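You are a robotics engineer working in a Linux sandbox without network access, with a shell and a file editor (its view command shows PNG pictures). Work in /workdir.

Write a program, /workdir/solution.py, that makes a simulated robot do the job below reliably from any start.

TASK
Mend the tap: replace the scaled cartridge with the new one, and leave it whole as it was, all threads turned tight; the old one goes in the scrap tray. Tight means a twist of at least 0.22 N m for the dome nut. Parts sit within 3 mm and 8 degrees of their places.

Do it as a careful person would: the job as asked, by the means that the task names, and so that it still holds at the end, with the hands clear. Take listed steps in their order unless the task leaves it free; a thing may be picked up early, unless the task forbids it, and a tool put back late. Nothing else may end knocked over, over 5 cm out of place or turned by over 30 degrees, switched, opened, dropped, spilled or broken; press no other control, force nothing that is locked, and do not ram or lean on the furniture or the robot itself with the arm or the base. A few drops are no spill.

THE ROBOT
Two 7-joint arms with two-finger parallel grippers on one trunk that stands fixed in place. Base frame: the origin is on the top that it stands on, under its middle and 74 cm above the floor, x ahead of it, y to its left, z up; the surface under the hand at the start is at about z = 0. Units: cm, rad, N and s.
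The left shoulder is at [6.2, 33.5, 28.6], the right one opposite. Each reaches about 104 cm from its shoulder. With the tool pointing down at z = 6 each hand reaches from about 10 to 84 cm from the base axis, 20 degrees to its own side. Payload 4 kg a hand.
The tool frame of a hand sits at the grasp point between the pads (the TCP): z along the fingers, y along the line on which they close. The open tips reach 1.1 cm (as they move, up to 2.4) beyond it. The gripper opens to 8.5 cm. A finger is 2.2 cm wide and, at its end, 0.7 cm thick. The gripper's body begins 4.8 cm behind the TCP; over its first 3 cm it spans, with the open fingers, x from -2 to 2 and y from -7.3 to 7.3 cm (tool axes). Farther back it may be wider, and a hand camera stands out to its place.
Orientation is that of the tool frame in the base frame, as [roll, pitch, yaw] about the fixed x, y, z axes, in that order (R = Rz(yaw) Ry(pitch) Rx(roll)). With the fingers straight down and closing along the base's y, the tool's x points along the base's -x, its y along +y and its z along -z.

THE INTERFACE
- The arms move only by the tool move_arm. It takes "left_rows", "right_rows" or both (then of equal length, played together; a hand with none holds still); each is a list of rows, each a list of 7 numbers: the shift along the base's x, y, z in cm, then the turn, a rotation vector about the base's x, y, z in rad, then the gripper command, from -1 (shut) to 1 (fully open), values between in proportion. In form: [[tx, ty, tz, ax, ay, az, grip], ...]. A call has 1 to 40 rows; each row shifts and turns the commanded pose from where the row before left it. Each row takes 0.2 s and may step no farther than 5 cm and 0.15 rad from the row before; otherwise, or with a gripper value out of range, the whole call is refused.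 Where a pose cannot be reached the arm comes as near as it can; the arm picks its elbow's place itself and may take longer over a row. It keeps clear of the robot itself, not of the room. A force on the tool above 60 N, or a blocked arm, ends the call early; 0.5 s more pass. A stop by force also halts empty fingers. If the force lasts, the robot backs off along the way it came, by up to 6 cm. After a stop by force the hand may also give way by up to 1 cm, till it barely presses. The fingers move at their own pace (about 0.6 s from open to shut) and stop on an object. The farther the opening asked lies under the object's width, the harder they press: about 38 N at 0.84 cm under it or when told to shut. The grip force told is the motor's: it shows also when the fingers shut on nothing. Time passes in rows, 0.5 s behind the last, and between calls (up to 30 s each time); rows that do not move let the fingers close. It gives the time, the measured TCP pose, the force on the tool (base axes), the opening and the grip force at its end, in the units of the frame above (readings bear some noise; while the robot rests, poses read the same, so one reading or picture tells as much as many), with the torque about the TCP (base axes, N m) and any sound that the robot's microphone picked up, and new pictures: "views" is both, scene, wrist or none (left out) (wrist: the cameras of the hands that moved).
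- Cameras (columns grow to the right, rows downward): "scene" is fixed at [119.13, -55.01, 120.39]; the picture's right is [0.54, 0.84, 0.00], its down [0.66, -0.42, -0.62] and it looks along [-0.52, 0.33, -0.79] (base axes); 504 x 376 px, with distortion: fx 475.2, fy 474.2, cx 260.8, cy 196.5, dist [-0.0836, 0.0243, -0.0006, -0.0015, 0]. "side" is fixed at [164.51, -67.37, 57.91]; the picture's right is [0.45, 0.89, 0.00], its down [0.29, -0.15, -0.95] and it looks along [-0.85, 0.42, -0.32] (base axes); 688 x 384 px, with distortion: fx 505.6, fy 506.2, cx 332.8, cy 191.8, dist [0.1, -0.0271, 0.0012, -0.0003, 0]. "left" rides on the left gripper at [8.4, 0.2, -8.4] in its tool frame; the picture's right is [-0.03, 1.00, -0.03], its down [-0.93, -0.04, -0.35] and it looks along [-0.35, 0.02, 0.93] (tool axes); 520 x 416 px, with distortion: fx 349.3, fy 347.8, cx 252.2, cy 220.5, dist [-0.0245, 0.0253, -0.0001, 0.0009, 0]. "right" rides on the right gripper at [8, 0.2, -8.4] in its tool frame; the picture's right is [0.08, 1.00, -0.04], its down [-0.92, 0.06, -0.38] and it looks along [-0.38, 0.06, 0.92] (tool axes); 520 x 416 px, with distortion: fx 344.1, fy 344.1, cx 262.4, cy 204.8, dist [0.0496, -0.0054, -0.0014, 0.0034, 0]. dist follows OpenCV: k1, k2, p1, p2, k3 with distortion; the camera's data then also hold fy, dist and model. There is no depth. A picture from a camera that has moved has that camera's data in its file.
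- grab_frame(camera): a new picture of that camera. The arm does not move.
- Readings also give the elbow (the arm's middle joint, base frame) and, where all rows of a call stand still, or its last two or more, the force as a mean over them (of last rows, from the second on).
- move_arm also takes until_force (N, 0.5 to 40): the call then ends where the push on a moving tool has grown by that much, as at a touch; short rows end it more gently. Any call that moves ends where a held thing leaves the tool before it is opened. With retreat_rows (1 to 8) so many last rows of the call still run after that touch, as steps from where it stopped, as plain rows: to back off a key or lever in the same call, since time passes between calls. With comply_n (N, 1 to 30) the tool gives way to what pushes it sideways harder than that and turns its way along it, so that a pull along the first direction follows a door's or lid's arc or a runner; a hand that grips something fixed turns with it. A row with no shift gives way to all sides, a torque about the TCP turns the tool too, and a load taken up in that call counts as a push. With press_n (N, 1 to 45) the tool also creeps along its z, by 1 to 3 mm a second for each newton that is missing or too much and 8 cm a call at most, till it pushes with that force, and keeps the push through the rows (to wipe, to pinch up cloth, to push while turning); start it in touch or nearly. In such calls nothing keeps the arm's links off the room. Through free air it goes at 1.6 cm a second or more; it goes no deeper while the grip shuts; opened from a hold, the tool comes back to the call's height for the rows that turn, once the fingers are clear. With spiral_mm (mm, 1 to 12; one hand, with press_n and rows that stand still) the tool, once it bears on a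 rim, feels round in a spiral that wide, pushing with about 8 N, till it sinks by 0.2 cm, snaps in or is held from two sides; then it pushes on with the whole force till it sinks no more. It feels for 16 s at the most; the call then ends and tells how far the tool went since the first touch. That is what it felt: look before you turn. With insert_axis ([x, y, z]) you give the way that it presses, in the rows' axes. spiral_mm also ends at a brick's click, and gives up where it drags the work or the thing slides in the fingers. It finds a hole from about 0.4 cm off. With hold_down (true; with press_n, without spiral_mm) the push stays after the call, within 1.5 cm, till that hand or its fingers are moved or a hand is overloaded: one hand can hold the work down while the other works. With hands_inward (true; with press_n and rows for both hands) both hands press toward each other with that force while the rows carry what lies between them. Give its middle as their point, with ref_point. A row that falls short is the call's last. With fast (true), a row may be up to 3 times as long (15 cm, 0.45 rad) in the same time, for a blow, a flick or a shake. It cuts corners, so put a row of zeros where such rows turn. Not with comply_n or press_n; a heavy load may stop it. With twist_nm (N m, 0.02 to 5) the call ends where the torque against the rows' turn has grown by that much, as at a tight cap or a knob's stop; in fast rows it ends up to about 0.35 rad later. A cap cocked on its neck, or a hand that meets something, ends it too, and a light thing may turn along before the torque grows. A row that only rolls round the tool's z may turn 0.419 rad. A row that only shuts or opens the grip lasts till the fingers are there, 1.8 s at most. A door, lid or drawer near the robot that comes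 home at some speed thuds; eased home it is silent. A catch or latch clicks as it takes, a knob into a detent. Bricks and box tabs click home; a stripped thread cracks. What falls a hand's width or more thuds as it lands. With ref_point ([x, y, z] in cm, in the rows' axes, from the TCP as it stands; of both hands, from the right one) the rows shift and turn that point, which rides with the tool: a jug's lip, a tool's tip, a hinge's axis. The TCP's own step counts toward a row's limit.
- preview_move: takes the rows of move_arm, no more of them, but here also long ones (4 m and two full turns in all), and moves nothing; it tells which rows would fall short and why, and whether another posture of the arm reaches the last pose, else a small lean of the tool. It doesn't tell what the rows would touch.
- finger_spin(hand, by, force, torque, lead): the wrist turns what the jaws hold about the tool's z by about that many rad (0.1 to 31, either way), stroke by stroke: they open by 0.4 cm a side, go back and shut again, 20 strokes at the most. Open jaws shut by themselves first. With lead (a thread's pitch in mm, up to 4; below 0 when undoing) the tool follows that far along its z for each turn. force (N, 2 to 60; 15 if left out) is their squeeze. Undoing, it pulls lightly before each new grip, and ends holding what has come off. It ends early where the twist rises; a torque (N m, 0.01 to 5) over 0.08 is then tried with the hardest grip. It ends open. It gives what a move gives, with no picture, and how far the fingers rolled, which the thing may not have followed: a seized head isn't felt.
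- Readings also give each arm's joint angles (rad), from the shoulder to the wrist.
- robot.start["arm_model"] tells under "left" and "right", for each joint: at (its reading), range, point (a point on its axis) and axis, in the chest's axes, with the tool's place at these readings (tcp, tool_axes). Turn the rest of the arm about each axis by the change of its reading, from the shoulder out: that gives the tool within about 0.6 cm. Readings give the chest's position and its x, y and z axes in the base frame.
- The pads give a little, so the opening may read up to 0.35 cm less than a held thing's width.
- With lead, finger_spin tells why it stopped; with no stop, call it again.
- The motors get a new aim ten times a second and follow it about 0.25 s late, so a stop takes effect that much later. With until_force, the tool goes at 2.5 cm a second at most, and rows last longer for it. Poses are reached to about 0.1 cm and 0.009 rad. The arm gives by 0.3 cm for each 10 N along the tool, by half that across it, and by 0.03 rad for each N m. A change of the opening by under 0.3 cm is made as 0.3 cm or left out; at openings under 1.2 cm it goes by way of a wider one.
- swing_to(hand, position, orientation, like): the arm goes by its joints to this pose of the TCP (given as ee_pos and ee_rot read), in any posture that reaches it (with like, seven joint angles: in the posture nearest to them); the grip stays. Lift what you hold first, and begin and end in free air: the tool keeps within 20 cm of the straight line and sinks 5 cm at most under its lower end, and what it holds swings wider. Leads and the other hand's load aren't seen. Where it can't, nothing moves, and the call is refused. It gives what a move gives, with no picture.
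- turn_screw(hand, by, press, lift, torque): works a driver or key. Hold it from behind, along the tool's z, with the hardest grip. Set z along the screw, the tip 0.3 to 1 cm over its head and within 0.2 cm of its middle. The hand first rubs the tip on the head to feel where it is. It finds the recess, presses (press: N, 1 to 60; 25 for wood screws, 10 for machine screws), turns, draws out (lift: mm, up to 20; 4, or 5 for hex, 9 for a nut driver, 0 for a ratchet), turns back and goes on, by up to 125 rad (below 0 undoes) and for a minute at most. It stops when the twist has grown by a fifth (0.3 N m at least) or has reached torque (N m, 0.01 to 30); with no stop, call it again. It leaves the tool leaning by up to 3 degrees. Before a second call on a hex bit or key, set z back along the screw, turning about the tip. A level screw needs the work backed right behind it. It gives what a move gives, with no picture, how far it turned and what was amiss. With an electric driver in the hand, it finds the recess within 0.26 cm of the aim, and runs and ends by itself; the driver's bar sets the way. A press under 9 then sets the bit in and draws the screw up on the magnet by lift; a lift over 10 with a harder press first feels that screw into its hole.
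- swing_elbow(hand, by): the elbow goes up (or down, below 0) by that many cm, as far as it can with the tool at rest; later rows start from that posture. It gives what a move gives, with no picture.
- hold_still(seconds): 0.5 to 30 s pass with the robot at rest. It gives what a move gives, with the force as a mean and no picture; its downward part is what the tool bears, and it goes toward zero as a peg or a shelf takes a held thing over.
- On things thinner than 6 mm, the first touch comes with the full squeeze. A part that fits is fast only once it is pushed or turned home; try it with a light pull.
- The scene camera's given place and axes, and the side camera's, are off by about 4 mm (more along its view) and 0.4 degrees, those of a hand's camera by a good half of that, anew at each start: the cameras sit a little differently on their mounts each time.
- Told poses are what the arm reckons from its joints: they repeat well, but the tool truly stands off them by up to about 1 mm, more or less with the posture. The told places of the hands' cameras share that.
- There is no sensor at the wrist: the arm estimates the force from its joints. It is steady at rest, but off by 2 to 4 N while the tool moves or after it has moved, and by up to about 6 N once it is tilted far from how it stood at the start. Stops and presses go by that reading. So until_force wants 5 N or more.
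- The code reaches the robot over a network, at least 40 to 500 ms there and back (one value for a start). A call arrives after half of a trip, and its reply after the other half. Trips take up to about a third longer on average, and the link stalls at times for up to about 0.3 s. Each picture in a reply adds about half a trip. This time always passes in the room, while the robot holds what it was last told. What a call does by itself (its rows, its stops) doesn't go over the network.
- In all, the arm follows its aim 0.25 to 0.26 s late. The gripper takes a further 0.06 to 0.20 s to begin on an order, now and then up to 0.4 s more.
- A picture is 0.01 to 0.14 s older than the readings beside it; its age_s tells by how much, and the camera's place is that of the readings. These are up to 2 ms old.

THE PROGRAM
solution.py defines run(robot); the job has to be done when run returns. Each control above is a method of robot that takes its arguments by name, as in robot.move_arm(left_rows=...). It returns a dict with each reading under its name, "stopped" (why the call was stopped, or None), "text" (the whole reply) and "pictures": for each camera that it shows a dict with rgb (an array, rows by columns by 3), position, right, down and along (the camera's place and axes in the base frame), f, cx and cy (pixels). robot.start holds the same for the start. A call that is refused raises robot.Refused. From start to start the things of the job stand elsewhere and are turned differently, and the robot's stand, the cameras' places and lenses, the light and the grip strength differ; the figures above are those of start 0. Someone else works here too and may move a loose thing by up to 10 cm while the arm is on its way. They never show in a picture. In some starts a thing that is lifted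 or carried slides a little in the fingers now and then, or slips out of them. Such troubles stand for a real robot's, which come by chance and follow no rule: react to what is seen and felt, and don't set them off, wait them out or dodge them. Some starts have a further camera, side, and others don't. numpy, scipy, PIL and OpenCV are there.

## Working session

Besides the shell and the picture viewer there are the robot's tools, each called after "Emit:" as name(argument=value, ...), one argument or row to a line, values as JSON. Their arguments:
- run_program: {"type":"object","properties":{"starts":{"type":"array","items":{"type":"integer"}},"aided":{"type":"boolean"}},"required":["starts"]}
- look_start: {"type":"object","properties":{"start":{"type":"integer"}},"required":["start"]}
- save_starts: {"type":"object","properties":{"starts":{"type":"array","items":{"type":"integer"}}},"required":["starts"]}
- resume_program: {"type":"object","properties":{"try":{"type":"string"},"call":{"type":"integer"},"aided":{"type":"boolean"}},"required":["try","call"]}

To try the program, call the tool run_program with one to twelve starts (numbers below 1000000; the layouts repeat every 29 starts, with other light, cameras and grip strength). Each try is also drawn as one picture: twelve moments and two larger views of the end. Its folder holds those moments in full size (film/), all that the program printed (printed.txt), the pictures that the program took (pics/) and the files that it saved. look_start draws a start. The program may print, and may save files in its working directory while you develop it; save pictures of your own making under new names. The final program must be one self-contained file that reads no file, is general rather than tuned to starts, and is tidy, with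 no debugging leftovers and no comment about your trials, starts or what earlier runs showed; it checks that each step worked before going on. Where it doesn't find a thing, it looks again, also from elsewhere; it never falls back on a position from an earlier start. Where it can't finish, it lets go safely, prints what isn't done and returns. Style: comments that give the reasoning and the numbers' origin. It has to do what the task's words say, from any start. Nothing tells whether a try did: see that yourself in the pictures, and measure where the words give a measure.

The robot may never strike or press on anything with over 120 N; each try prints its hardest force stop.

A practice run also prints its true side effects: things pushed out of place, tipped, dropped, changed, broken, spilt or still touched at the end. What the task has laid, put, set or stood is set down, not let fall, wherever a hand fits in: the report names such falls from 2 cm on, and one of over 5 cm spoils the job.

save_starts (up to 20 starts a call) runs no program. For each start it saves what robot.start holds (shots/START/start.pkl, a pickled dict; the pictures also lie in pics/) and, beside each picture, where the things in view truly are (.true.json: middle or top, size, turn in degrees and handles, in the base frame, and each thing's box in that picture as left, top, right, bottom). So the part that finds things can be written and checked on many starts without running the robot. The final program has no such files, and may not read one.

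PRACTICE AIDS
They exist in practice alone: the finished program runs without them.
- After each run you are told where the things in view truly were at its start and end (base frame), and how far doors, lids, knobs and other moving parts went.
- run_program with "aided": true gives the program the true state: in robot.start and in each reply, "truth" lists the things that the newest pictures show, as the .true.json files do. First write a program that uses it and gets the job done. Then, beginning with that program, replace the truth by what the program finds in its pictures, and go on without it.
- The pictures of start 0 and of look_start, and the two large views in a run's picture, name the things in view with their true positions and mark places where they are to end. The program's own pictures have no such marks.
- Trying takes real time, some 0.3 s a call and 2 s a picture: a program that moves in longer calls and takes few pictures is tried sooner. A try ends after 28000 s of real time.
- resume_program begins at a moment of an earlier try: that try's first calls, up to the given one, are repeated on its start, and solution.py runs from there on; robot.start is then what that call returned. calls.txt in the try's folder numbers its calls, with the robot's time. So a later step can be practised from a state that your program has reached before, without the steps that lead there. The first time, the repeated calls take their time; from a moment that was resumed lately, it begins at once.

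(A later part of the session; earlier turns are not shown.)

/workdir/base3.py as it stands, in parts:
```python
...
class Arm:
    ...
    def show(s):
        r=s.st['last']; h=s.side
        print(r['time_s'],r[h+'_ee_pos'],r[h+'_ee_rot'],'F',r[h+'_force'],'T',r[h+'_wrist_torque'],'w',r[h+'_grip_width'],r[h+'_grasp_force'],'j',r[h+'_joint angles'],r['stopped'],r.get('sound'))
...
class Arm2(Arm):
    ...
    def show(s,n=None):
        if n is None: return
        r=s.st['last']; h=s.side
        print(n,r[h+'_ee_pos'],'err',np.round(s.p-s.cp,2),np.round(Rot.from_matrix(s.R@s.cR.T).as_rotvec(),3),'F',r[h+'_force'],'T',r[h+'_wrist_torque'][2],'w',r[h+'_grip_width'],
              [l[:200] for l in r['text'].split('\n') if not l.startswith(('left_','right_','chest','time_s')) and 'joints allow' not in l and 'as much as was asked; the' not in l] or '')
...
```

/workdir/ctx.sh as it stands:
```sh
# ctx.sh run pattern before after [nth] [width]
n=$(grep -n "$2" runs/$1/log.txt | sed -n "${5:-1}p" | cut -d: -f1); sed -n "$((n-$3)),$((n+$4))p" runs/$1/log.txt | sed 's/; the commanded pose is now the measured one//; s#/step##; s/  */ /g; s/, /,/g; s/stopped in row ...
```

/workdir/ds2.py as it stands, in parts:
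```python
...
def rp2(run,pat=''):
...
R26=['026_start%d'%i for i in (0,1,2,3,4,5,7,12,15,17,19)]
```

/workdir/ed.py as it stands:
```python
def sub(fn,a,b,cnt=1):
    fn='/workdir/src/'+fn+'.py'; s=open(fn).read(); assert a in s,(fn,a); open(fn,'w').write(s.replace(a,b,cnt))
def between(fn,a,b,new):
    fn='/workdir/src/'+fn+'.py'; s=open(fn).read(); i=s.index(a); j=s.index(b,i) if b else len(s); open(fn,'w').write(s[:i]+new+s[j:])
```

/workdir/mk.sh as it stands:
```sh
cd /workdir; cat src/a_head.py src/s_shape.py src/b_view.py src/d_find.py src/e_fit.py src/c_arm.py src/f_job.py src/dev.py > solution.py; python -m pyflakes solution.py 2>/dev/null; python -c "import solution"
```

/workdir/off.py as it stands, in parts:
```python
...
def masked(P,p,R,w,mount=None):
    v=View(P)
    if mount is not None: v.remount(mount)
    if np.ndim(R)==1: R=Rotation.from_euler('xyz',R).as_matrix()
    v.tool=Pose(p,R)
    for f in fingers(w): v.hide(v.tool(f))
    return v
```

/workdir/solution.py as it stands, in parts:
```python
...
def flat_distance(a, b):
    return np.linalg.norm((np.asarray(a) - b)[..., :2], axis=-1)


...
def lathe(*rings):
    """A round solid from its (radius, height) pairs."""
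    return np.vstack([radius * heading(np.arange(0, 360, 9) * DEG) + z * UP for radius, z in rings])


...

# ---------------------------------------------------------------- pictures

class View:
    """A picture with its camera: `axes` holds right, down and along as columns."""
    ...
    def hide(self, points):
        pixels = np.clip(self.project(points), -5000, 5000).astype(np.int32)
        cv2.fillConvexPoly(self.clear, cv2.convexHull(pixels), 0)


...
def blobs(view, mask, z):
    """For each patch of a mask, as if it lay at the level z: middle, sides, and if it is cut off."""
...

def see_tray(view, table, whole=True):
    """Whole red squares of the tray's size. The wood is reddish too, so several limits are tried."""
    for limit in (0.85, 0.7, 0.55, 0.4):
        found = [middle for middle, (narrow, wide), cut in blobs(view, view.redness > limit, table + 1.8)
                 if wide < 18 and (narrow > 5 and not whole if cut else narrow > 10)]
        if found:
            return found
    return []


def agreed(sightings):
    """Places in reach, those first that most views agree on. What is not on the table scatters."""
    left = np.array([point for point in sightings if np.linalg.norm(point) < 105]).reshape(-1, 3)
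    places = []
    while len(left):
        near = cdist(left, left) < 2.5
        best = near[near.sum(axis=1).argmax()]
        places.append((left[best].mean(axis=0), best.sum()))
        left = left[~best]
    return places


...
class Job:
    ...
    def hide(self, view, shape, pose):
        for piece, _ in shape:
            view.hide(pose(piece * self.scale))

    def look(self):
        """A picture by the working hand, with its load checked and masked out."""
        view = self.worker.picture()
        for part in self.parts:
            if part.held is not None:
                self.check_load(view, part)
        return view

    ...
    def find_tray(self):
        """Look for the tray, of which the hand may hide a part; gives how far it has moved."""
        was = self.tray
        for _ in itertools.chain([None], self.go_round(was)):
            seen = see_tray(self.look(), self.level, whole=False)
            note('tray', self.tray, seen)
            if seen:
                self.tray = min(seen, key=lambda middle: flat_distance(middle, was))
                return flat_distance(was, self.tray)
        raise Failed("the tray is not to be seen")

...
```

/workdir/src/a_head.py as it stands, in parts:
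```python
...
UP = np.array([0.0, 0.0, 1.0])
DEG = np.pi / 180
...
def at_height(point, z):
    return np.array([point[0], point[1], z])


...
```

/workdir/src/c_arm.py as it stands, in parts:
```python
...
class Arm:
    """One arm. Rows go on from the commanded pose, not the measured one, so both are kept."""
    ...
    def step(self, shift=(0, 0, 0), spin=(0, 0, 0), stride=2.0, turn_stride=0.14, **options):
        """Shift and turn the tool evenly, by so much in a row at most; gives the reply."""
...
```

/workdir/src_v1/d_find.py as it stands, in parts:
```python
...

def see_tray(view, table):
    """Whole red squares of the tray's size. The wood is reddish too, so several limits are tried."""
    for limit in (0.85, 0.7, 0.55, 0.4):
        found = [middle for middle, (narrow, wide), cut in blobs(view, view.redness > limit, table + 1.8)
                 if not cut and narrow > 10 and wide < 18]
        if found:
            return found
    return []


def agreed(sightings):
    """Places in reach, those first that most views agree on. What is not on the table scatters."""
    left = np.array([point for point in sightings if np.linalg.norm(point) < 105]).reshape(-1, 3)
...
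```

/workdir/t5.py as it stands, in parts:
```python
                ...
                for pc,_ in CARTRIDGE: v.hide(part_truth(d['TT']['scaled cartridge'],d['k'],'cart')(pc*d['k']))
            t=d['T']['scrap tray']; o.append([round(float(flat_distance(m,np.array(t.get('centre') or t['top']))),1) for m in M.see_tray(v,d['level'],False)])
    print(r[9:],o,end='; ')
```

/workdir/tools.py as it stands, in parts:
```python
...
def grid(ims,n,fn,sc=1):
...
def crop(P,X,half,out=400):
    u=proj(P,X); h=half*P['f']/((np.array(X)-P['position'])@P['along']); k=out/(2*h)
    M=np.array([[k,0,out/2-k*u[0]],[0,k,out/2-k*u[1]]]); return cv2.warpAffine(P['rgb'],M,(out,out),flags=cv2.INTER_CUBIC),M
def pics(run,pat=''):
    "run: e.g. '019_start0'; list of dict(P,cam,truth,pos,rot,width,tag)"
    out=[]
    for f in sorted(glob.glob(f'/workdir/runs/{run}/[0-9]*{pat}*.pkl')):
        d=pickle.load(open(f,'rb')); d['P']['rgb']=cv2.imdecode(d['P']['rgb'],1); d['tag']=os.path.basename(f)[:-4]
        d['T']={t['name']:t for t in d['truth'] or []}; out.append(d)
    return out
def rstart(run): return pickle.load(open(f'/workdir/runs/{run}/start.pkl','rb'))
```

```bash
cd /workdir && for n in 0 5 6 8 11 12 15 21; do echo "$n $(grep '## load old' runs/028_start$n/log.txt | head -1 | cut -c22-) $(grep -m1 'remove/draw' runs/028_start$n/log.txt | grep -o ' g [0-9]*')"; done; sh ctx.sh 028_start15 'TROUBLE' 14 3 3 200| grep -v '## draw'; echo; grep -n 'draw' runs/028_start15/log.txt | tail -1;  sh ctx.sh 028_start15 '## load old' 22 0 1 200| grep -v '## draw\|swing'
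```

```text
0  0.35 0.49 seen [0.0, 0.0, 0.0] [0, 0, -2]  true [0.05, 0.05, 0.12] [-1, -1, 0] 0  g 38
5  0.35 0.49 seen [0.0, 0.0, 0.0] [0, 0, -2]  true [-0.21, 0.02, 0.23] [-1, -1, 1] 2  g 29
6  0.42 0.56 seen [0.0, 0.0, 0.0] [0, 0, 1]  true [-0.02, -0.01, -0.07] [0, 0, 0] 1  g 76
8  0.49 0.63 seen [0.0, 0.0, 0.0] [0, 0, 0]  true [-0.0, -0.01, 0.02] [0, 0, 0] 0  g 80
11  0.33 0.47 seen [0.0, 0.0, 0.0] [0, 0, 0]  true [-0.05, 0.03, -0.06] [0, 0, 0] 1  g 44
12  0.32 0.5 seen [0.26, 0.06, 0.53] [0, 4, -3]  true [0.12, -0.01, 0.46] [0, 0, 0] 1  g 70
15  0.45 0.59 seen [0.0, 0.0, 0.0] [0, 0, -1]  true [-0.07, 0.1, -0.2] [0, -2, 0] 2  g 22
21  0.41 0.55 seen [0.0, 0.0, 0.0] [0, 0, -3]  true [-0.08, -0.06, 0.03] [0, 0, 0] 1  g 72
## touch [0.07,0.01,0.37]
320 597.8 hold_tap/bear r [65.27,15.55,4.85] roll -87.7 F [0.3,-3.1,5.7] T 0.23 w 0.0 g 19 ['stops so far: 2']
321 599.1 hold_tap/bear r [65.27,15.54,4.85] roll -87.5 F [-1.1,-4.6,12.2] T 0.28 w 0.0 g 18 ['stops so far: 2']
322 600.3 hold_tap/bear r [65.26,15.52,4.84] roll -87.2 F [-0.8,-4.4,17.7] T 0.29 w 0.0 g 18 ['stops so far: 2']
323 601.6 hold_tap/bear r [65.25,15.51,4.83] roll -86.8 F [-0.7,-3.9,23.3] T 0.28 w 0.0 g 19 ['stops so far: 2']
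324 602.7 hold_tap/bear r [65.25,15.49,4.83] roll -86.6 F [-2.4,-5.6,30.3] T 0.33 w 0.0 g 19 ['stops so far: 2']
325 603.8 hold_tap/bear r [65.23,15.48,4.82] roll -86.0 F [1.7,-1.8,30.4] T 0.35 w 0.0 g 19 ['stops so far: 2']
326 604.7 hold_tap/bear r [65.23,15.48,4.82] roll -86.0 F [0.1,-3.5,33.8] T 0.28 w 0.0 g 18 ['stops so far: 2']
327 605.5 remove/hold_tap r [65.23,15.47,4.82] roll -86.0 F [0.3,-3.4,34.1] T 0.31 w 0.0 g 19 {'press_n': 35} ['stops so far: 2']
328 PIC 033_scrap_cartridge-remove-check_tap 
## tap 0.8 moved [0.0,0.0,0.0] err [0.06,-0.03,-0.08] 0.2
329 606.9 take/move l [63.25,21.67,19.52] roll -11.2 F [-1.9,-1.5,-0.2] T 0.06 w 3.88 g 0 ['stops so far: 2']
330 611.6 feel/move l [64.85,21.28,15.88] roll -11.2 F [-1.2,0.5,0.2] T -0.37 w 3.88 g 0 {'until_force': 7} ['stops so far: 2']
331 612.6 take/jaws l [64.86,21.26,15.85] roll -11.2 F [-1.5,-1.1,0.9] T -0.2 w 3.2 g 23 ['stops so far: 2']
## TROUBLE put the old cartridge in the tray the jaws shut to 3.2 cm,which is not the old cartridge
332 613.5 let_go/move l [64.82,21.2,16.09] roll -11.2 F [-1.8,-2.2,4.1] T 0.01 w 2.36 g 23 ['stops so far: 2']
333 614.6 let_go/jaws l [64.81,21.31,15.77] roll -11.1 F [-1.1,-1.0,-0.7] T -0.22 w 3.92 g 0 ['stops so far: 2']
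334 616.1 rise/move l [62.93,21.66,19.96] roll -11.1 F [-2.4,0.4,1.4] T -0.39 w 3.92 g 0 ['stops so far: 2']

488:## draw 3.26 [-1.0, -2.0, -8.0] 0.49
380 693.9 remove/draw l [64.92,21.32,16.07] roll -11.3 F [3.9,1.4,-12.9] T -0.2 w 2.36 g 22 ['stops so far: 2']
381 695.2 remove/draw l [64.92,21.32,16.08] roll -11.3 F [2.0,1.7,-17.0] T -0.04 w 2.36 g 23 ['stops so far: 2']
382 696.5 remove/draw l [64.92,21.31,16.09] roll -11.4 F [2.5,0.7,-21.5] T -0.05 w 2.36 g 23 ['stops so far: 2']
383 697.8 remove/draw l [64.93,21.03,16.33] roll -11.4 F [-3.8,-1.3,-27.9] T -0.26 w 2.36 g 23 ['stops so far: 2']
384 699.0 remove/draw l [64.91,21.04,16.34] roll -11.4 F [-3.0,-1.2,-27.5] T -0.06 w 2.36 g 22 ['stops so far: 2']
385 700.3 remove/draw l [65.45,20.81,19.33] roll -11.7 F [-2.1,-0.1,-5.9] T 0.09 w 2.36 g 23 ['stops so far: 2']
386 701.4 scrap_cartridge/remove l [65.25,20.85,18.8] roll -11.7 F [-0.5,-1.6,0.9] T 0.11 w 2.36 g 23 ['stops so far: 2']
387 702.3 rise/move l [64.68,20.96,19.92] roll -11.7 F [-0.7,-0.2,0.2] T -0.16 w 2.36 g 23 ['stops so far: 2']
388 704.8 let_tap_go/move r [65.24,15.46,5.57] roll -85.9 F [2.0,-0.6,-0.8] T 0.04 w 0.0 g 18 ['stops so far: 2']
389 706.9 let_tap_go/move r [65.49,7.67,15.55] roll -87.5 F [1.6,-1.5,-2.4] T 0.16 w 0.0 g 18 ['stops so far: 2']
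390 709.4 let_tap_go/move r [65.5,7.64,32.87] roll -87.5 F [1.3,-1.3,-1.3] T 0.07 w 0.0 g 19 ['stops so far: 2']
394 PIC 038_scrap_cartridge-remove scaled cartridge [64.8,20.9,17.2] y172.0 t2
## load old cartridge 0.45 0.59 seen [0.0,0.0,0.0] [0,0,-1] true [-0.07,0.1,-0.2] [0,-2,0] 2
```

```bash
cd /workdir && cat tools.py | head -50; cat mkx.py; ls runs/028_start15/*.pkl | sed 's#.*/##' | tr '\n' ' ' | cut -c1-2500
```

```text
import pickle, json, glob, os, numpy as np, cv2
def load(s):
    return pickle.load(open(f'/workdir/shots/{s}/start.pkl','rb'))
def truth(s):
    T={}
    for f in glob.glob(f'/workdir/shots/{s}/pics/*true.json'):
        for t in json.load(open(f))['things']: T[t['name']]=t
    return T
def grid(ims,n,fn,sc=1):
    h=max(i.shape[0] for i in ims); w=max(i.shape[1] for i in ims)
    R=(len(ims)+n-1)//n
    G=np.zeros((R*h,n*w,3),np.uint8)
    for k,i in enumerate(ims):
        if i.ndim==2: i=np.dstack([i]*3)
        G[k//n*h:k//n*h+i.shape[0],k%n*w:k%n*w+i.shape[1]]=i
    if sc!=1: G=cv2.resize(G,None,fx=sc,fy=sc,interpolation=cv2.INTER_AREA if sc<1 else cv2.INTER_CUBIC)
    cv2.imwrite(fn,G[...,::-1])
def rp(run,name): return pickle.load(open(glob.glob(f'/workdir/runs/{run}*/{name}.pkl')[0],'rb'))
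def proj(P,X):
    X=np.asarray(X,float)-P['position']; z=X@P['along']; x=X@P['right']/z; y=X@P['down']/z
    k1,k2,p1,p2,k3=P['dist']; r=x*x+y*y; d=1+k1*r+k2*r*r+k3*r**3
    return np.stack([P['f']*(x*d+2*p1*x*y+p2*(r+2*x*x))+P['cx'],P['fy']*(y*d+p1*(r+2*y*y)+2*p2*x*y)+P['cy']],-1)
def crop(P,X,half,out=400):
    u=proj(P,X); h=half*P['f']/((np.array(X)-P['position'])@P['along']); k=out/(2*h)
    M=np.array([[k,0,out/2-k*u[0]],[0,k,out/2-k*u[1]]]); return cv2.warpAffine(P['rgb'],M,(out,out),flags=cv2.INTER_CUBIC),M
def pics(run,pat=''):
    "run: e.g. '019_start0'; list of dict(P,cam,truth,pos,rot,width,tag)"
    out=[]
    for f in sorted(glob.glob(f'/workdir/runs/{run}/[0-9]*{pat}*.pkl')):
        d=pickle.load(open(f,'rb')); d['P']['rgb']=cv2.imdecode(d['P']['rgb'],1); d['tag']=os.path.basename(f)[:-4]
        d['T']={t['name']:t for t in d['truth'] or []}; out.append(d)
    return out
def rstart(run): return pickle.load(open(f'/workdir/runs/{run}/start.pkl','rb'))
# mkx.py exp.py run1 run2.. : solution.py = program + experiment (def exp(robot)); arm models of those runs embedded
import sys,pickle,base64,zlib
from tools import rstart
src=''.join(open(f'/workdir/src/{f}.py').read() for f in 'a_head s_shape b_view d_find e_fit c_arm f_job'.split())
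M={k:rstart(sys.argv[2])[k] for k in ('arm_model','chest position')}
src+='\nimport pickle,base64,zlib\n_M=pickle.loads(zlib.decompress(base64.b64decode(%r)))\n'%base64.b64encode(zlib.compress(pickle.dumps(M)))
src+=open(sys.argv[1]).read()+'\ndef run(robot):\n    robot.start={**_M,**robot.start}\n    exp(robot)\n'+open('/workdir/src/dev.py').read()
open('/workdir/solution.py','w').write(src)
000_survey-look_round.pkl 001_survey-look_round.pkl 002_survey-look_round.pkl 003_survey-look_round.pkl 004_survey-look_round.pkl 005_survey-look_round.pkl 006_survey-look_round.pkl 007_survey-measure_tap.pkl 008_survey-measure_tap.pkl 009_survey-measure_tap.pkl 010_survey-measure_tap.pkl 011_survey-measure_tap.pkl 012_survey-measure_tap.pkl 013_remove-over_tap-check_tap.pkl 014_remove-hold_tap-check_tap.pkl 015_take_off-remove-check_tap.pkl 016_take_off-remove.pkl 017_take_off-park.pkl 018_remove-over_tap-check_tap.pkl 019_remove-hold_tap-check_tap.pkl 020_remove-over_tap-check_tap.pkl 021_take_off-remove.pkl 022_take_off-park.pkl 023_remove-over_tap-check_tap.pkl 024_remove-hold_tap-check_tap.pkl 025_scrap_cartridge-remove-check_tap.pkl 026_recover-over_tap-check_tap.pkl 027_remove-over_tap-check_tap.pkl 028_remove-hold_tap-check_tap.pkl 029_scrap_cartridge-remove-check_tap.pkl 030_recover-over_tap-check_tap.pkl 031_remove-over_tap-check_tap.pkl 032_remove-hold_tap-check_tap.pkl 033_scrap_cartridge-remove-check_tap.pkl 034_recover-over_tap-check_tap.pkl 035_remove-over_tap-check_tap.pkl 036_remove-hold_tap-check_tap.pkl 037_scrap_cartridge-remove-check_tap.pkl 038_scrap_cartridge-remove.pkl 039_scrap_cartridge-put_in_tray-find_tray.pkl 040_scrap_cartridge-find_tray.pkl 041_fetch-find-see_part.pkl 042_push_on-fetch-see_part.pkl 043_push_on-fetch-park.pkl 044_push_on-fetch-see_part.pkl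 045_push_on-fetch-see_part.pkl 046_push_on-over_tap-check_tap.pkl 047_push_on-over_tap-check_tap.pkl 048_push_on-check_home-check_tap.pkl 049_fetch-find-see_part.pkl 050_fit_nut-fetch-see_part.pkl 051_fit_nut-over_tap-check_tap.pkl 052_fit_nut-hold_tap-check_tap.pkl 053_fit_nut-over_tap-check_tap.pkl 054_fit_nut-over_tap-check_tap.pkl 055_fit_nut-check_home-check_tap.pkl 056_fetch-find-see_part.pkl 057_push_on-fetch-see_part.pkl 058_push_on-over_tap-check_tap.pkl 059_push_on-over_tap-check_tap.pkl 060_push_on-check_home-check_tap.pkl start.pkl 
```

```bash
cd /workdir && python - <<'E'
from tools import *
ims=[]
for r,p in (('028_start15','038'),('028_start15','040'),('028_start15','030'),('028_start15','033')):
    d=[x for x in pics(r,'') if x['tag'].startswith(p)][0]
    t=d['T'].get('scaled cartridge'); print(t and (t['centre'],t['size'],t.get('tilt')))
    ims.append(crop(d['P'],t['centre'],4.5,330)[0])
grid(ims,4,'v/a.png')
E
```

```text
([64.8, 20.9, 17.2], [3.7, 3.4, 6.7], 2)
([29.3, 11.2, 3.0], [3.7, 3.4, 6.7], 0)
([64.9, 21.2, 13.4], [3.7, 3.4, 6.7], 0)
([64.9, 21.2, 13.4], [3.7, 3.4, 6.7], 0)
```

View /workdir/v/a.png

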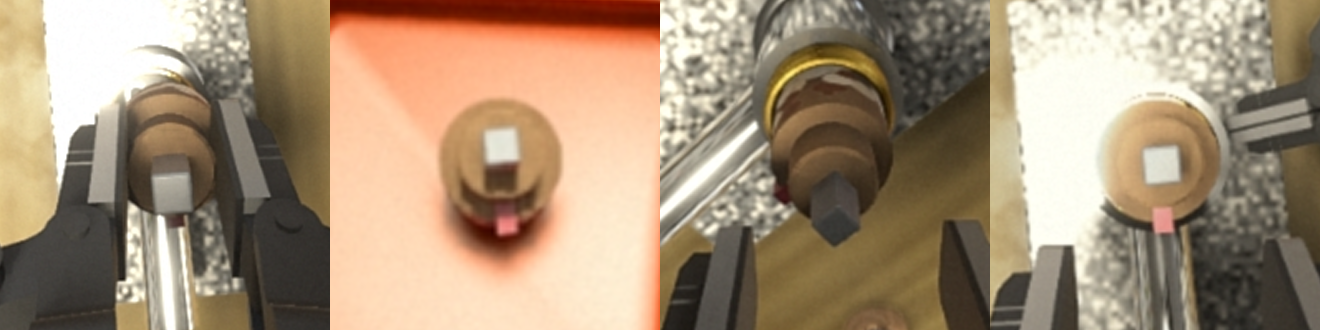

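```bash
cd /workdir && echo S21; sh ctx.sh 028_start21 'REFUSED' 4 3 1 220; echo S10; grep '## tray' runs/028_start10/log.txt | head -5 | cut -c1-160;  echo S5; grep -n '## \(tap\|put_on\|spiral\|gauge\|load new\|TROUBLE\|see new\)' runs/028_start5/log.txt | sed 's/, /,/g' | cut -c1-140 | sed -n '9,40p'
```

```text
S21
234 458.4 take/jaws l [25.89,-38.76,5.38] roll -74.3 F [-0.4,1.9,-0.7] T 0.28 w 2.37 g 71 
235 461.3 rise/move l [25.22,-36.41,20.58] roll -74.3 F [-0.1,0.0,-3.3] T 0.22 w 2.37 g 72 
## parking new cartridge [7.83,-15.23,-0.68] -1.22 3.47 [9.699999809265137]
236 463.9 park/travel l [25.22,-36.45,20.53] roll -157.5 F [0.2,-0.6,-2.3] T 0.0 w 2.37 g 72 [1.1,1.1,-0.7,0.5,0.6,1.5,1.3] 
237 REFUSED swing_to push_on/fetch/park/travel/swing it found no way there; nothing moved {'position': [16.45,-31.9,20.56],'like': [1.41,0.85,0.0,0.89,-0.01,1.3,1.51]}
## TROUBLE fit the new cartridge it found no way there; nothing moved
238 465.0 let_go/move l [25.23,-36.45,20.54] roll -157.5 F [0.7,0.2,-1.9] T -0.1 w 2.37 g 72 
239 466.4 let_go/travel/swing r [22.06,-60.78,39.98] roll -60.1 F [1.9,1.1,0.5] T 0.03 w 0.0 g 58 [-0.8,0.0,0.2,1.6,-0.0,1.6,0.0] 
S10
## tray [19.26, 25.16, 1.8] [array([18.9057312 , 22.96797752,  0.97183415])]
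## tray [18.91, 22.97, 0.97] [array([14.45518684, 26.30849648,  0.97183415])]
## tray [14.46, 26.31, 0.97] [array([18.60680199, 25.10826683,  0.97183415])]
## tray [18.61, 25.11, 0.97] [array([18.90770912, 23.16582489,  0.97183415])]
## tray [18.91, 23.17, 0.97] [array([19.64515495, 27.65778732,  0.97183415])]
S5
242:## tap 0.96 moved [0.04,0.04,0.0] err [0.06,0.01,-0.04] 0.2
246:## gauge old cartridge -0.0
262:## tap 0.92 moved [0.02,-0.04,0.0] err [0.08,-0.03,-0.04] 0.2
274:## tap 0.81 moved [-0.0,0.01,0.0] err [0.08,-0.02,-0.04] 0.3
305:## TROUBLE put the old cartridge in the tray the left arm fell short: stopped in row 3 (left hand): the held thing left the tool; the co
318:## tap 0.68 moved [-0.04,-0.01,0.0] err [0.04,-0.03,-0.04] 0.1
321:## tap 0.7 moved [0.0,0.01,0.0] err [0.04,-0.02,-0.04] 0.1
325:## gauge old cartridge 2.31
341:## tap 0.58 moved [0.08,0.01,0.0] err [0.12,-0.01,-0.04] -0.1
354:## tap 0.57 moved [0.02,0.02,0.0] err [0.14,0.01,-0.04] -0.2
398:## see new cartridge 12 0.56 [76.91,1.22,-0.04] err [0.08,0.03,-0.04] [0,0,-2] 
403:## see new cartridge 0 0.48 [76.89,1.19,-0.04] err [0.06,0.0,-0.04] [0,0,-17] 
413:## load new cartridge 0.32 0.46 seen [0.0,0.0,0.0] [0,0,-1]  true [-0.04,0.09,0.01] [3,0,-16] 0
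425:## see new cartridge 0 0.64 [36.51,-6.99,-0.04] err [0.0,0.08,-0.04] [0,0,0] 
434:## see new cartridge 0 0.61 [36.45,-7.01,-0.04] err [-0.05,0.06,-0.04] [0,0,1] 
442:## load new cartridge 0.47 0.61 seen [0.0,0.0,0.0] [0,0,0]  true [-0.05,-0.06,0.01] [0,0,1] 0
443:## tap 0.97 moved [-0.08,0.01,0.0] err [0.06,0.02,-0.04] 0.3
446:## put_on new cartridge 2.47
449:## spiral new cartridge 0.88 [-0.21,-0.01]
450:## TROUBLE fit the new cartridge the new cartridge does not go on
460:## tap 0.78 moved [-0.66,-0.07,0.0] err [0.02,0.04,-0.04] 0.5
463:## tap 0.76 moved [-0.02,0.01,0.0] err [-0.01,0.05,-0.04] 0.6
467:## gauge new cartridge 1.01
483:## tap 0.73 moved [0.15,-0.03,0.0] err [0.14,0.02,-0.04] 0.3
500:## tap 0.68 moved [-0.0,-0.01,0.0] err [0.14,0.01,-0.04] 0.4
521:## load new cartridge 0.52 0.66 seen [0.0,0.0,0.0] [0,0,1]  true [-0.11,-0.0,-0.14] [1,0,-2] 1
527:## load new cartridge 0.5 0.64 seen [0.0,0.0,0.0] [0,0,0]  true [-0.22,-0.04,-0.22] [2,0,-3] 0
537:## see new cartridge 12 0.61 [38.22,-7.41,-0.04] err [0.1,0.05,-0.04] [0,0,1] 
544:## see new cartridge 0 0.59 [38.14,-7.35,-0.04] err [0.02,0.11,-0.04] [0,0,-1] 
554:## load new cartridge 0.45 0.59 seen [0.0,0.0,0.0] [0,0,1]  true [0.0,-0.05,-0.02] [0,0,-1] 0
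555:## tap 1.01 moved [-0.23,0.09,0.0] err [-0.09,-0.0,-0.04] 0.3
558:## put_on new cartridge 2.4
```

```bash
cd /workdir && grep -n '' runs/028_start5/log.txt | sed -n '440,452p;556,585p' | sed 's/; the commanded pose is now the measured one//; s#/step##; s/  */ /g; s/, /,/g; s/stopped in row/STOP/; s/([a-z]* hand): //; s/.stops so far: .., *//' | cut -d: -f2- | cut -c1-260; for n in 0 6 8 9 11 12 13 15 19; do echo "$n $(grep '## \(put_on\|spiral\|gauge\|tighten\)' runs/028_start$n/log.txt | sed 's/## //; s/cartridge//; s/dome //; s/, /,/g; s/gauge/g/; s/put_on/p/; s/spiral/s/' | tail -n +4 | tr '\n' '|')"; done
```

```text
349 611.2 over_tap/travel/swing l [64.03,17.91,19.67] roll -164.1 F [0.7,-0.1,0.0] T 0.01 w 2.2 g 29 [0.3,0.8,0.0,1.1,-0.0,1.3,2.6] 
350 PIC 038_push_on-over_tap-check_tap new cartridge [64.0,17.9,17.0] y165.0 t0
## load new cartridge 0.47 0.61 seen [0.0,0.0,0.0] [0,0,0] true [-0.05,-0.06,0.01] [0,0,1] 0
## tap 0.97 moved [-0.08,0.01,0.0] err [0.06,0.02,-0.04] 0.3
351 612.6 put_on/move l [63.96,17.82,17.03] roll -164.2 F [-1.0,0.8,0.5] T -0.17 w 2.2 g 29 
352 614.8 feel/move l [63.9,17.84,15.94] roll -164.2 F [-0.2,1.1,0.4] T -0.14 w 2.2 g 29 {'until_force': 7} 
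## put_on new cartridge 2.47
353 631.9 push_on/put_on l [63.8,17.86,14.36] roll -162.5 F [8.7,1.6,5.4] T -0.04 w 2.2 g 29 {'press_n': 20,'spiral_mm': 4} ['the left tool went since the first touch: [-0.12,0.01,-1.57]']
354 632.7 put_on/move l [63.72,17.85,14.35] roll -162.2 F [7.6,1.6,2.8] T 0.04 w 2.2 g 28 
## spiral new cartridge 0.88 [-0.21,-0.01]
## TROUBLE fit the new cartridge the new cartridge does not go on
355 633.4 let_go/move l [63.58,17.85,14.37] roll -162.1 F [7.1,1.6,3.3] T 0.01 w 2.2 g 29 
356 635.3 feel/move l [63.13,17.77,14.48] roll -162.2 F [1.3,1.2,-0.1] T 0.0 w 2.2 g 29 {'until_force': 10} 
440 778.5 put_on/move l [63.13,17.8,17.0] roll 134.0 F [0.4,0.8,0.6] T 0.19 w 2.2 g 29 
441 780.7 feel/move l [63.2,17.84,15.82] roll 134.0 F [1.6,0.0,0.0] T -0.04 w 2.2 g 29 {'until_force': 7} 
## put_on new cartridge 2.4
442 797.8 push_on/put_on l [63.18,17.86,14.13] roll 134.8 F [-3.9,-5.6,8.2] T -0.04 w 2.2 g 29 {'press_n': 20,'spiral_mm': 4} ['the left tool went since the first touch: [-0.02,-0.01,-1.71]']
443 798.5 put_on/move l [63.16,17.96,14.13] roll 134.2 F [-0.7,-5.5,1.8] T 0.03 w 2.2 g 28 
## spiral new cartridge 0.71 [-0.0,0.09]
444 799.9 release/jaws l [63.16,17.96,14.13] roll 134.2 F [0.2,-0.7,1.1] T -0.01 w 3.76 g 0 
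445 801.4 rise/move l [63.26,18.55,19.57] roll 134.7 F [0.7,0.9,0.0] T -0.11 w 3.76 g 0 
446 802.3 over_tap/travel/swing l [63.16,17.85,19.64] roll 134.7 F [0.8,0.8,-0.6] T -0.07 w 3.76 g 0 [0.3,0.8,-0.0,1.1,0.0,1.3,-2.6] 
447 PIC 048_push_on-over_tap-check_tap body [61.4,18.5,5.3] y160.0 t0 | new cartridge [63.0,17.9,11.7] y170.0 t1
## tap 0.86 moved [0.01,0.05,0.0] err [0.05,0.04,-0.04] 0.4
448 803.5 gauge/jaws l [63.15,17.84,19.65] roll 134.7 F [0.7,0.8,-0.7] T -0.07 w 0.0 g 24 
449 804.3 gauge/move l [63.15,17.84,19.64] roll 134.7 F [0.7,0.8,-0.6] T -0.07 w 0.0 g 24 
450 807.4 feel/move l [63.16,17.9,17.2] roll 134.7 F [-1.0,0.2,1.7] T -0.1 w 0.0 g 23 {'until_force': 7} 
## gauge new cartridge 0.7
451 808.6 push_home/bear l [63.22,17.75,17.16] roll 134.7 F [-2.1,0.4,9.6] T -0.1 w 0.0 g 19 
452 809.7 push_home/bear l [63.28,17.7,17.05] roll 134.7 F [-0.6,0.2,13.8] T -0.19 w 0.0 g 19 
453 810.9 push_home/bear l [63.38,17.68,17.02] roll 134.6 F [0.1,0.6,21.5] T -0.24 w 0.0 g 19 
454 812.0 push_home/bear l [63.38,17.69,17.01] roll 134.7 F [-3.3,1.7,30.1] T -0.22 w 0.0 g 19 
455 813.1 push_home/bear l [63.37,17.71,17.0] roll 134.7 F [-2.5,2.4,37.9] T -0.22 w 0.0 g 19 
456 814.1 push_home/bear l [63.36,17.72,17.0] roll 134.7 F [-1.1,1.9,40.2] T -0.2 w 0.0 g 19 
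457 814.8 push_home/bear l [63.35,17.73,17.0] roll 134.7 F [-1.1,1.1,42.8] T -0.18 w 0.0 g 19 
458 817.4 push_home/move l [63.16,17.85,18.18] roll 134.7 F [-1.1,-0.1,0.0] T 0.0 w 0.0 g 23 
459 818.1 gauge/jaws l [63.14,17.86,18.18] roll 134.7 F [-1.1,-0.2,0.1] T 0.0 w 0.0 g 24 
460 818.9 gauge/move l [63.14,17.86,18.18] roll 134.7 F [-1.1,-0.1,-0.1] T 0.0 w 0.0 g 24 
461 820.9 feel/move l [63.2,17.89,17.01] roll 134.7 F [0.1,0.2,3.0] T -0.16 w 0.0 g 23 {'until_force': 7} 
## gauge new cartridge 0.51
## TROUBLE fit the new cartridge the new cartridge does not sit at its height
462 821.7 let_go/move l [63.2,17.89,17.01] roll 134.7 F [0.3,0.0,2.6] T -0.16 w 0.0 g 24 
463 822.6 rise/move l [63.12,17.91,19.61] roll 134.7 F [0.5,0.3,0.0] T -0.12 w 0.0 g 24 
0 p new  2.53|s new  0.07 [0.08,-0.01]|g new  0.01|g new  -0.0|p nut 0.57|tighten 2 0.0 0.85 0.03|g nut 0.03|p lever 0.12|g lever 0.11|g lever -0.02|
6 p new  2.03|s new  0.11 [-0.1,0.04]|g new  0.01|g new  0.01|p nut 0.61|tighten 7 0.41 1.17 0.0|g nut 0.03|p lever 0.16|g lever 0.11|g lever 0.0|
8 p new  2.77|s new  0.17 [0.04,0.07]|g new  0.02|g new  0.02|p nut 0.56|tighten 1 0.43 1.2 0.08|g nut 0.0|p lever 0.22|g lever 0.12|g lever 0.01|
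9 g old  2.47|p new  0.08|g new  0.0|g new  -0.01|p nut 0.62|tighten 1 0.35 1.1 0.05|g nut 0.03|p lever 1.22|s lever 1.16 [0.09,-0.49]|
11 p new  0.11|g new  -0.01|g new  -0.03|p nut 1.69|s nut 0.71 [-0.14,0.16]|tighten 4 0.39 1.18 -0.26|g nut 0.03|p lever 0.2|g lever 0.12|g lever -0.02|
12 p new  0.09|g new  0.0|g new  0.01|p nut 0.7|tighten 0 -0.4 0.71 0.18|g nut 0.0|
13 g old  2.08|p new  2.49|s new  0.16 [0.01,0.02]|g new  0.0|g new  -0.01|p nut 1.45|s nut 0.56 [-0.1,0.09]|tighten 1 -0.22 0.65 -0.04|g nut 0.01|p lever 1.62|s lever 0.2 [-0.18,-0.06]|g lever 0.11|g lever -0.01|
15 g old  2.21|g old  2.4|g old  2.39|p new  2.66|s new  0.16 [-0.01,-0.0]|g new  -0.02|g new  -0.02|p nut 0.6|tighten 0 -0.19 0.76 -0.28|g nut -0.01|p lever 0.3|g lever 0.09|g lever 0.0|
19 g old  2.42|p new  0.16|g new  -0.04|g new  -0.03|p nut 1.37|s nut 0.63 [-0.19,0.09]|tighten 4 0.3 1.15 0.03|g nut -0.02|p lever 0.26|g lever 0.1|g lever -0.01|
```

```bash
cd /workdir && for n in 9 12; do echo S$n; awk '/## gauge dome nut 0.0/{c++} /## tighten/{f=1} f' runs/028_start$n/log.txt | grep '## \(put_on\|spiral\|load\|TROUBLE\|see\|setdown\)\|PIC.*lever\|left the tool' | sed 's/, /,/g; s/; the commanded.*//; s/push_on-//' | cut -c1-150 | head -34; done
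```

```text
S9
## see lever 12 0.45 [43.17,6.18,-0.07] err [0.03,-0.13,0.03] [0,0,0] 
## see lever 0 0.47 [43.09,6.33,-0.07] err [-0.06,0.02,0.03] [0,0,-1] 
511 891.0 rise/move/step l [43.06,6.3,18.23] roll 166.0 F [1.3,-0.7,-4.0] T -0.13 w 0.0 g 32    ['stopped in row 11 (left hand): the held thing left t
## TROUBLE fit the lever the left arm fell short: stopped in row 11 (left hand): the held thing left the tool
518 PIC 056_recover-over_tap-check_tap tap lever [47.7,-5.9,2.2] y-103.0 t166
## see lever 12 0.23 [48.02,-3.01,-0.07] err [-0.33,0.05,0.13] [0,0,5] 
## see lever 12 None None err None
## see lever 12 0.29 [48.11,-2.85,-0.07] err [-0.24,0.2,0.13] [0,0,-1] 
## see lever 12 0.26 [46.63,-6.03,-0.07] err [-1.73,-2.97,0.13] [0,0,17] 
## see lever 12 0.27 [48.89,-3.45,-0.07] err [0.54,-0.39,0.13] [0,0,-8] 
## see lever 12 0.3 [56.32,-6.64,-0.07] err [7.96,-3.58,0.13] [0,0,56] 
## see lever 12 0.28 [48.15,-3.0,-0.07] err [-0.21,0.06,0.13] [0,0,7] 
## see lever 12 0.38 [47.97,-13.33,-0.07] err [-0.38,-10.27,0.13] [0,0,-100] 
## see lever 12 0.37 [48.45,-2.93,-0.07] err [0.09,0.13,0.13] [0,0,-1] 
## see lever 12 0.44 [48.2,-2.92,-0.07] err [-0.15,0.14,0.13] [0,0,1] 
## see lever 0 0.31 [48.31,-2.94,-0.07] err [-0.05,0.12,0.13] [0,0,2] 
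568 PIC 068_over_tap-check_tap tap lever [50.3,22.2,20.2] y166.0 t167
## load lever 0.3 0.44 seen [0.0,0.0,0.0] [0,0,-1]  true [-0.14,-0.08,0.06] [0,0,1] 167
## put_on lever 1.22
## spiral lever 1.16 [0.09,-0.49]
## TROUBLE fit the lever the lever does not go on
578 PIC 069_recover-let_go-park tap lever [40.2,7.3,20.3] y162.0 t167
## load lever 0.31 0.45 seen [0.0,0.0,0.0] [0,0,-1]  true [-0.14,-0.07,0.0] [0,0,3] 167
## setdown [-0.05,-0.0,-0.15]
586 PIC 070_recover-over_tap-check_tap tap lever [39.7,7.4,1.1] y162.0 t180
## see lever 12 0.4 [42.67,6.17,-0.07] err [0.2,-0.32,0.03] [0,0,0] 
## see lever 0 None None err None
## see lever 12 0.4 [42.69,6.18,-0.07] err [0.21,-0.31,0.03] [0,0,0] 
## see lever 0 0.23 [42.46,6.41,-0.07] err [-0.01,-0.08,0.03] [0,0,4] 
## see lever 12 0.35 [42.53,6.36,-0.07] err [0.06,-0.14,0.03] [0,0,2] 
## see lever 0 0.23 [42.47,6.41,-0.07] err [-0.01,-0.09,0.03] [0,0,4] 
## see lever 12 0.37 [42.49,6.36,-0.07] err [0.01,-0.14,0.03] [0,0,2] 
## see lever 0 0.22 [42.46,6.39,-0.07] err [-0.01,-0.1,0.03] [0,0,4] 
## see lever 12 0.37 [42.51,6.38,-0.07] err [0.04,-0.12,0.03] [0,0,2] 
S12
## see lever 12 0.6 [16.35,-10.0,-0.45] err [-0.04,-0.05,0.05] [0,0,-1] 
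## see lever 0 0.58 [16.38,-9.97,-0.45] err [-0.01,-0.01,0.05] [0,0,0] 
413 758.8 rise/move/step l [16.39,-9.99,12.96] roll 22.1 F [0.5,0.7,-0.3] T -0.13 w 0.0 g 33    ['stopped in row 8 (left hand): the held thing left th
## TROUBLE fit the lever the left arm fell short: stopped in row 8 (left hand): the held thing left the tool
418 PIC 046_recover-over_tap-check_tap tap lever [20.2,-14.8,0.9] y-29.0 t90
## see lever 12 0.31 [17.55,-13.75,-0.45] err [-0.19,-0.31,1.05] [0,0,1] 
## see lever 12 0.32 [17.6,-13.44,-0.45] err [-0.14,-0.01,1.05] [0,0,4] 
## see lever 12 0.35 [16.5,-13.16,-0.45] err [-1.24,0.27,1.05] [0,0,1] 
## see lever 12 0.2 [9.62,-0.29,-0.45] err [-8.12,13.14,1.05] [0,0,-133] 
## see lever 12 0.29 [17.38,-14.25,-0.45] err [-0.36,-0.81,1.05] [0,0,-7] 
## see lever 12 0.48 [17.76,-13.13,-0.45] err [0.02,0.31,1.05] [0,0,1] 
## see lever 12 0.3 [17.54,-13.68,-0.45] err [-0.2,-0.25,1.05] [0,0,0] 
## see lever 0 0.31 [17.58,-13.65,-0.45] err [-0.16,-0.21,1.05] [0,0,0] 
## TROUBLE fit the lever the jaws shut to 2.3 cm,which is not the lever
459 PIC 055_recover-over_tap-check_tap tap lever [20.1,-15.0,0.9] y-28.0 t90
## see lever 12 0.24 [17.45,-14.13,-0.45] err [-0.17,-0.45,1.05] [0,0,-2] 
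## see lever 12 0.35 [17.6,-13.55,-0.45] err [-0.01,0.13,1.05] [0,0,2] 
## see lever 0 0.3 [17.47,-13.93,-0.45] err [-0.14,-0.25,1.05] [0,0,1] 
## TROUBLE fit the lever the jaws shut to 2.3 cm,which is not the lever
482 PIC 059_recover-over_tap-check_tap tap lever [20.1,-15.3,0.9] y-27.0 t90
## see lever 12 0.28 [17.4,-14.24,-0.45] err [-0.2,-0.21,1.05] [0,0,-1] 
## see lever 12 0.35 [17.53,-13.91,-0.45] err [-0.07,0.11,1.05] [0,0,2] 
## see lever 0 0.24 [17.58,-14.4,-0.45] err [-0.01,-0.38,1.05] [0,0,3] 
## see lever 12 0.28 [17.4,-14.2,-0.45] err [-0.19,-0.18,1.05] [0,0,-1] 
## see lever 12 0.33 [17.51,-13.9,-0.45] err [-0.08,0.13,1.05] [0,0,2] 
## see lever 0 0.3 [17.58,-14.36,-0.45] err [-0.02,-0.34,1.05] [0,0,1] 
## TROUBLE fit the lever the jaws shut to 2.3 cm,which is not the lever
```

```bash
cd /workdir
python - <<'E'
from tools import *
ims=[d['P']['rgb'] for d in pics('028_start10','find_tray')[:4]]
grid(ims,4,'v/a.png',.65)
E
sh ctx.sh 028_start10 '## tray' 2 0 1 200; grep -n 'remove/draw' runs/028_start15/log.txt | head -1 | cut -c1-60
```

```text
271 PIC 031_scrap_cartridge-put_in_tray-find_tray scaled cartridge [24.0,22.4,16.6] y-16.0 t16
## load old cartridge 0.4 0.54 seen [0.0,0.0,0.0] [0,0,0] true [1.18,0.02,0.37] [0,18,1] 16
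## tray [19.26,25.16,1.8] [array([18.9057312 ,22.96797752,0.97183415])]
260:215 423.5 remove/draw/step l [65.03, 21.07, 13.63] roll 
```

View /workdir/v/a.png

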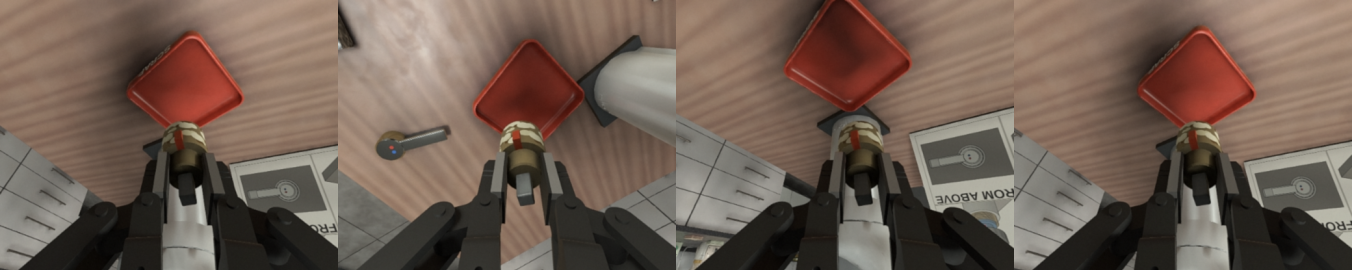

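```bash
cd /workdir && python - <<'E'
from ed import *
between('d_find','def see_tray(','def agreed','''def see_tray(view, table):
    """Red squares of the tray's size (13 cm). The wood is reddish too and glare whitens the tray,
    so several limits are tried. One that is cut off counts if all its sides still show."""
    for limit in (0.85, 0.7, 0.55, 0.4, 0.3):
        found = [middle for middle, (narrow, wide), cut in blobs(view, view.redness > limit, table + 1.8)
                 if 11 < narrow and wide < 17.5 and wide - narrow < (1.2 if cut else 3)]
        if found:
            return found
    return []


''')
sub('f_job','see_tray(self.look(), self.level, whole=False)','see_tray(self.look(), self.level)')
E
sh mk.sh; cat > t8.py <<'E'
from t3 import *
import solution as M
R28=['028_start%d'%i for i in (0,5,6,8,9,10,11,12,13,15,19,21)]
for r in R26+R28:
    o=[];T=None
    for d in rp2(r,'scrap_cartridge'):
        if d['tag'].endswith(('_scrap_cartridge','find_tray')) and d['pos'][2]>15:
            v=d['v']
            if d['width']<3: v.hide(v.tool(M.lathe((1.8,-1),(1.9,5.9))))
            t=d['T']['scrap tray']; T=np.array(t.get('centre') or t['top']); o.append([round(float(flat_distance(m,T)),1) for m in M.see_tray(v,d['level'])])
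    if T is None: continue
    vs=[masked(d['P'],d['pos'],d['rot'],d['width']) if d['cam']!='scene' else M.View(d['P']) for d in pics(r,'look_round')[:7]]+[M.View(p) for p in rstart(r)['pictures'].values()]
    a=M.agreed(p for v in vs for p in M.see_tray(v,0.))
    print(r[9:],str(o).replace(' ',''),[(round(float(flat_distance(p,T)),1),int(n)) for p,n in a])
E
python t8.py
```

```text
0 [[0.0],[0.0]] [(0.2, 5)]
1 [[0.1],[0.1]] [(0.8, 5)]
2 [[0.1],[0.1]] [(0.6, 4)]
3 [[0.0],[0.1]] [(0.2, 5)]
4 [[0.1],[0.1]] [(0.3, 7)]
7 [[0.2],[0.2]] [(0.8, 5)]
15 [[0.1],[0.2]] [(0.7, 8)]
17 [[0.5],[0.4]] [(0.3, 7)]
19 [[0.2],[0.1]] [(2.0, 4)]
0 [[0.1],[0.1]] [(0.3, 5)]
5 [[0.1],[0.2]] [(0.2, 8)]
6 [[0.2],[0.2]] [(0.4, 5)]
8 [[0.1],[0.1]] [(0.6, 6)]
9 [[0.1],[0.1]] [(0.2, 6)]
10 [[0.1],[0.0],[0.2],[0.0],[0.1],[0.1],[0.1],[0.1],[0.1],[0.2],[0.0],[0.1],[0.1],[0.1],[0.2]] [(0.5, 4)]
11 [[0.2],[0.1]] [(0.2, 6), (3.8, 1)]
12 [[0.1],[0.1]] [(0.3, 5)]
13 [[0.3],[0.3]] [(0.5, 6)]
15 [[0.2],[0.2]] [(0.7, 8)]
19 [[0.2],[0.2],[0.1]] [(2.0, 4)]
21 [[0.1],[0.1]] [(0.5, 6)]
```

```bash
cd /workdir && cat > x2.py <<'E'
def exp(robot):
    a=Arm(robot,'left'); a.opening=0; start,tare=a.pose,a.force
    ax=np.array([65.0,21.05,0])+[0.55,-0.1,0]
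    def rep(t): print(t,round(a.pose.origin[2]-start.origin[2],2),(a.force-tare).round(),round(a.twist,2),a.width,end=' | ')
    def up(dz=0.4):
        tilt = Rotation.from_matrix(start.axes @ a.pose.axes.T).as_rotvec()
        a.step(at_height((a.force - tare) / 30, dz), 0.7 * tilt, stride=0.2)
    for i in range(12):
        up(); 
        if a.pose.origin[2]-start.origin[2]>1.8 and tare[2]-a.force[2]>17: break
    rep('stuck')
    def wig(name,v,ref):
        for s in (1,-2,1):
            a.step(spin=s*np.array(v)*DEG,turn_stride=0.05,ref_point=list(map(float,ref))); rep(name)
            if a.pose.origin[2]-start.origin[2]>2.7: return True
    pads=a.pose.axes@[0,0,1.6]
    wig('z',[0,0,12],pads) or wig('x',[3,0,0],pads-3.5*UP) or wig('y',[0,3,0],pads-3.5*UP)
    robot.grab_frame(camera='left')
E
python mkx.py x2.py 028_start15
```

```text
(no output)
```

Emit:
resume_program(
  try="028_start15",
  call=214,
  aided=true,
)

```text
start 15: the program ran to its end; ended at 440 s after 13 calls; force stops 0; side effects: mixer body is still touched; mixer scaled is still touched; picture: runs/029_start15/film.png
truly, at the start (base frame, cm): mixer tap body middle [63.1, 21.3, 5.0], turned 172.0 degrees; new cartridge middle [77.3, 9.7, 2.6], turned -177.0 degrees; dome nut middle [65.0, 21.0, 10.7], turned -126.0 degrees; tap lever middle [62.1, 21.5, 14.0], turned 172.0 degrees; scrap tray top [28.6, 10.8, -0.3], turned 133.0 degrees; mixer tap leaflet middle [52.3, -24.1, 12.6], turned -174.0 degrees; scrap tray middle [28.6, 10.8, 0.4], turned 133.0 degrees
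truly, at the end (base frame, cm): mixer tap body middle [63.1, 21.3, 5.0], turned 172.0 degrees; new cartridge middle [77.3, 9.7, 2.6], turned -177.0 degrees; dome nut middle [42.5, 23.4, 0.8], turned 171.0 degrees; tap lever middle [50.4, 3.9, 0.5], turned -137.0 degrees; scaled cartridge middle [64.9, 21.1, 13.7], turned 172.0 degrees; scrap tray top [28.6, 10.8, -0.3], turned 133.0 degrees; white screw collar middle [69.1, -0.6, -25.8], turned 150.0 degrees; scrap tray middle [28.6, 10.8, 0.4], turned 133.0 degrees; teal bottle boot middle [44.6, 6.7, -25.7], turned -144.0 degrees; teat middle [77.9, -5.5, -24.6], turned 150.0 degrees; teat tray middle [70.1, -8.3, -23.0], turned 150.0 degrees; mixer tap leaflet middle [52.3, -24.1, 12.6], turned -174.0 degrees; orange grip band middle [92.2, -1.9, -26.1], turned 175.0 degrees
stuck 2.03 [  2.   0. -18.] -0.23 2.36 | z 2.2 [ -1.   2. -13.] -0.3 2.36 | z 2.44 [ -2.  -0. -11.] -0.04 2.36 | z 2.55 [ -0.  -0. -10.] -0.56 2.36 | x 2.63 [-2.  1. -8.] -0.26 2.36 | x 2.69 [-1. -1. -3.] -0.13 2.36 | x 2.73 [-1.  3. -6.] -0.27 2.36 | calls 13 pics 1 cpu 0
```

```bash
cd /workdir && python - <<'E'
from tools import *
ims=[]
for r,lo,hi in (('028_start9',71,75),('028_start9',59,60),('028_start12',47,55)):
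    for d in pics(r,'see_part'):
        if lo<=int(d['tag'][:3])<hi:
            t=d['T'].get('tap lever')
            if t and len(ims)<12: ims.append(crop(d['P'],t['centre'],6.5,300)[0]); last=t
    print(last)
grid(ims,4,'v/a.png')
E
```

```text
{'name': 'tap lever', 'centre': [39.7, 7.4, 1.1], 'size': [9.6, 3.8, 2.4], 'yaw': 162.0, 'tilt': 180, 'foot_top_z': [-0.1, 2.3]}
{'name': 'tap lever', 'centre': [47.7, -5.9, 2.2], 'size': [9.6, 3.8, 2.4], 'yaw': -103.0, 'tilt': 166, 'foot_top_z': [-0.2, 4.6]}
{'name': 'tap lever', 'centre': [20.2, -14.8, 0.9], 'size': [9.3, 3.6, 2.3], 'yaw': -29.0, 'tilt': 90, 'foot_top_z': [-1.5, 3.4]}
```

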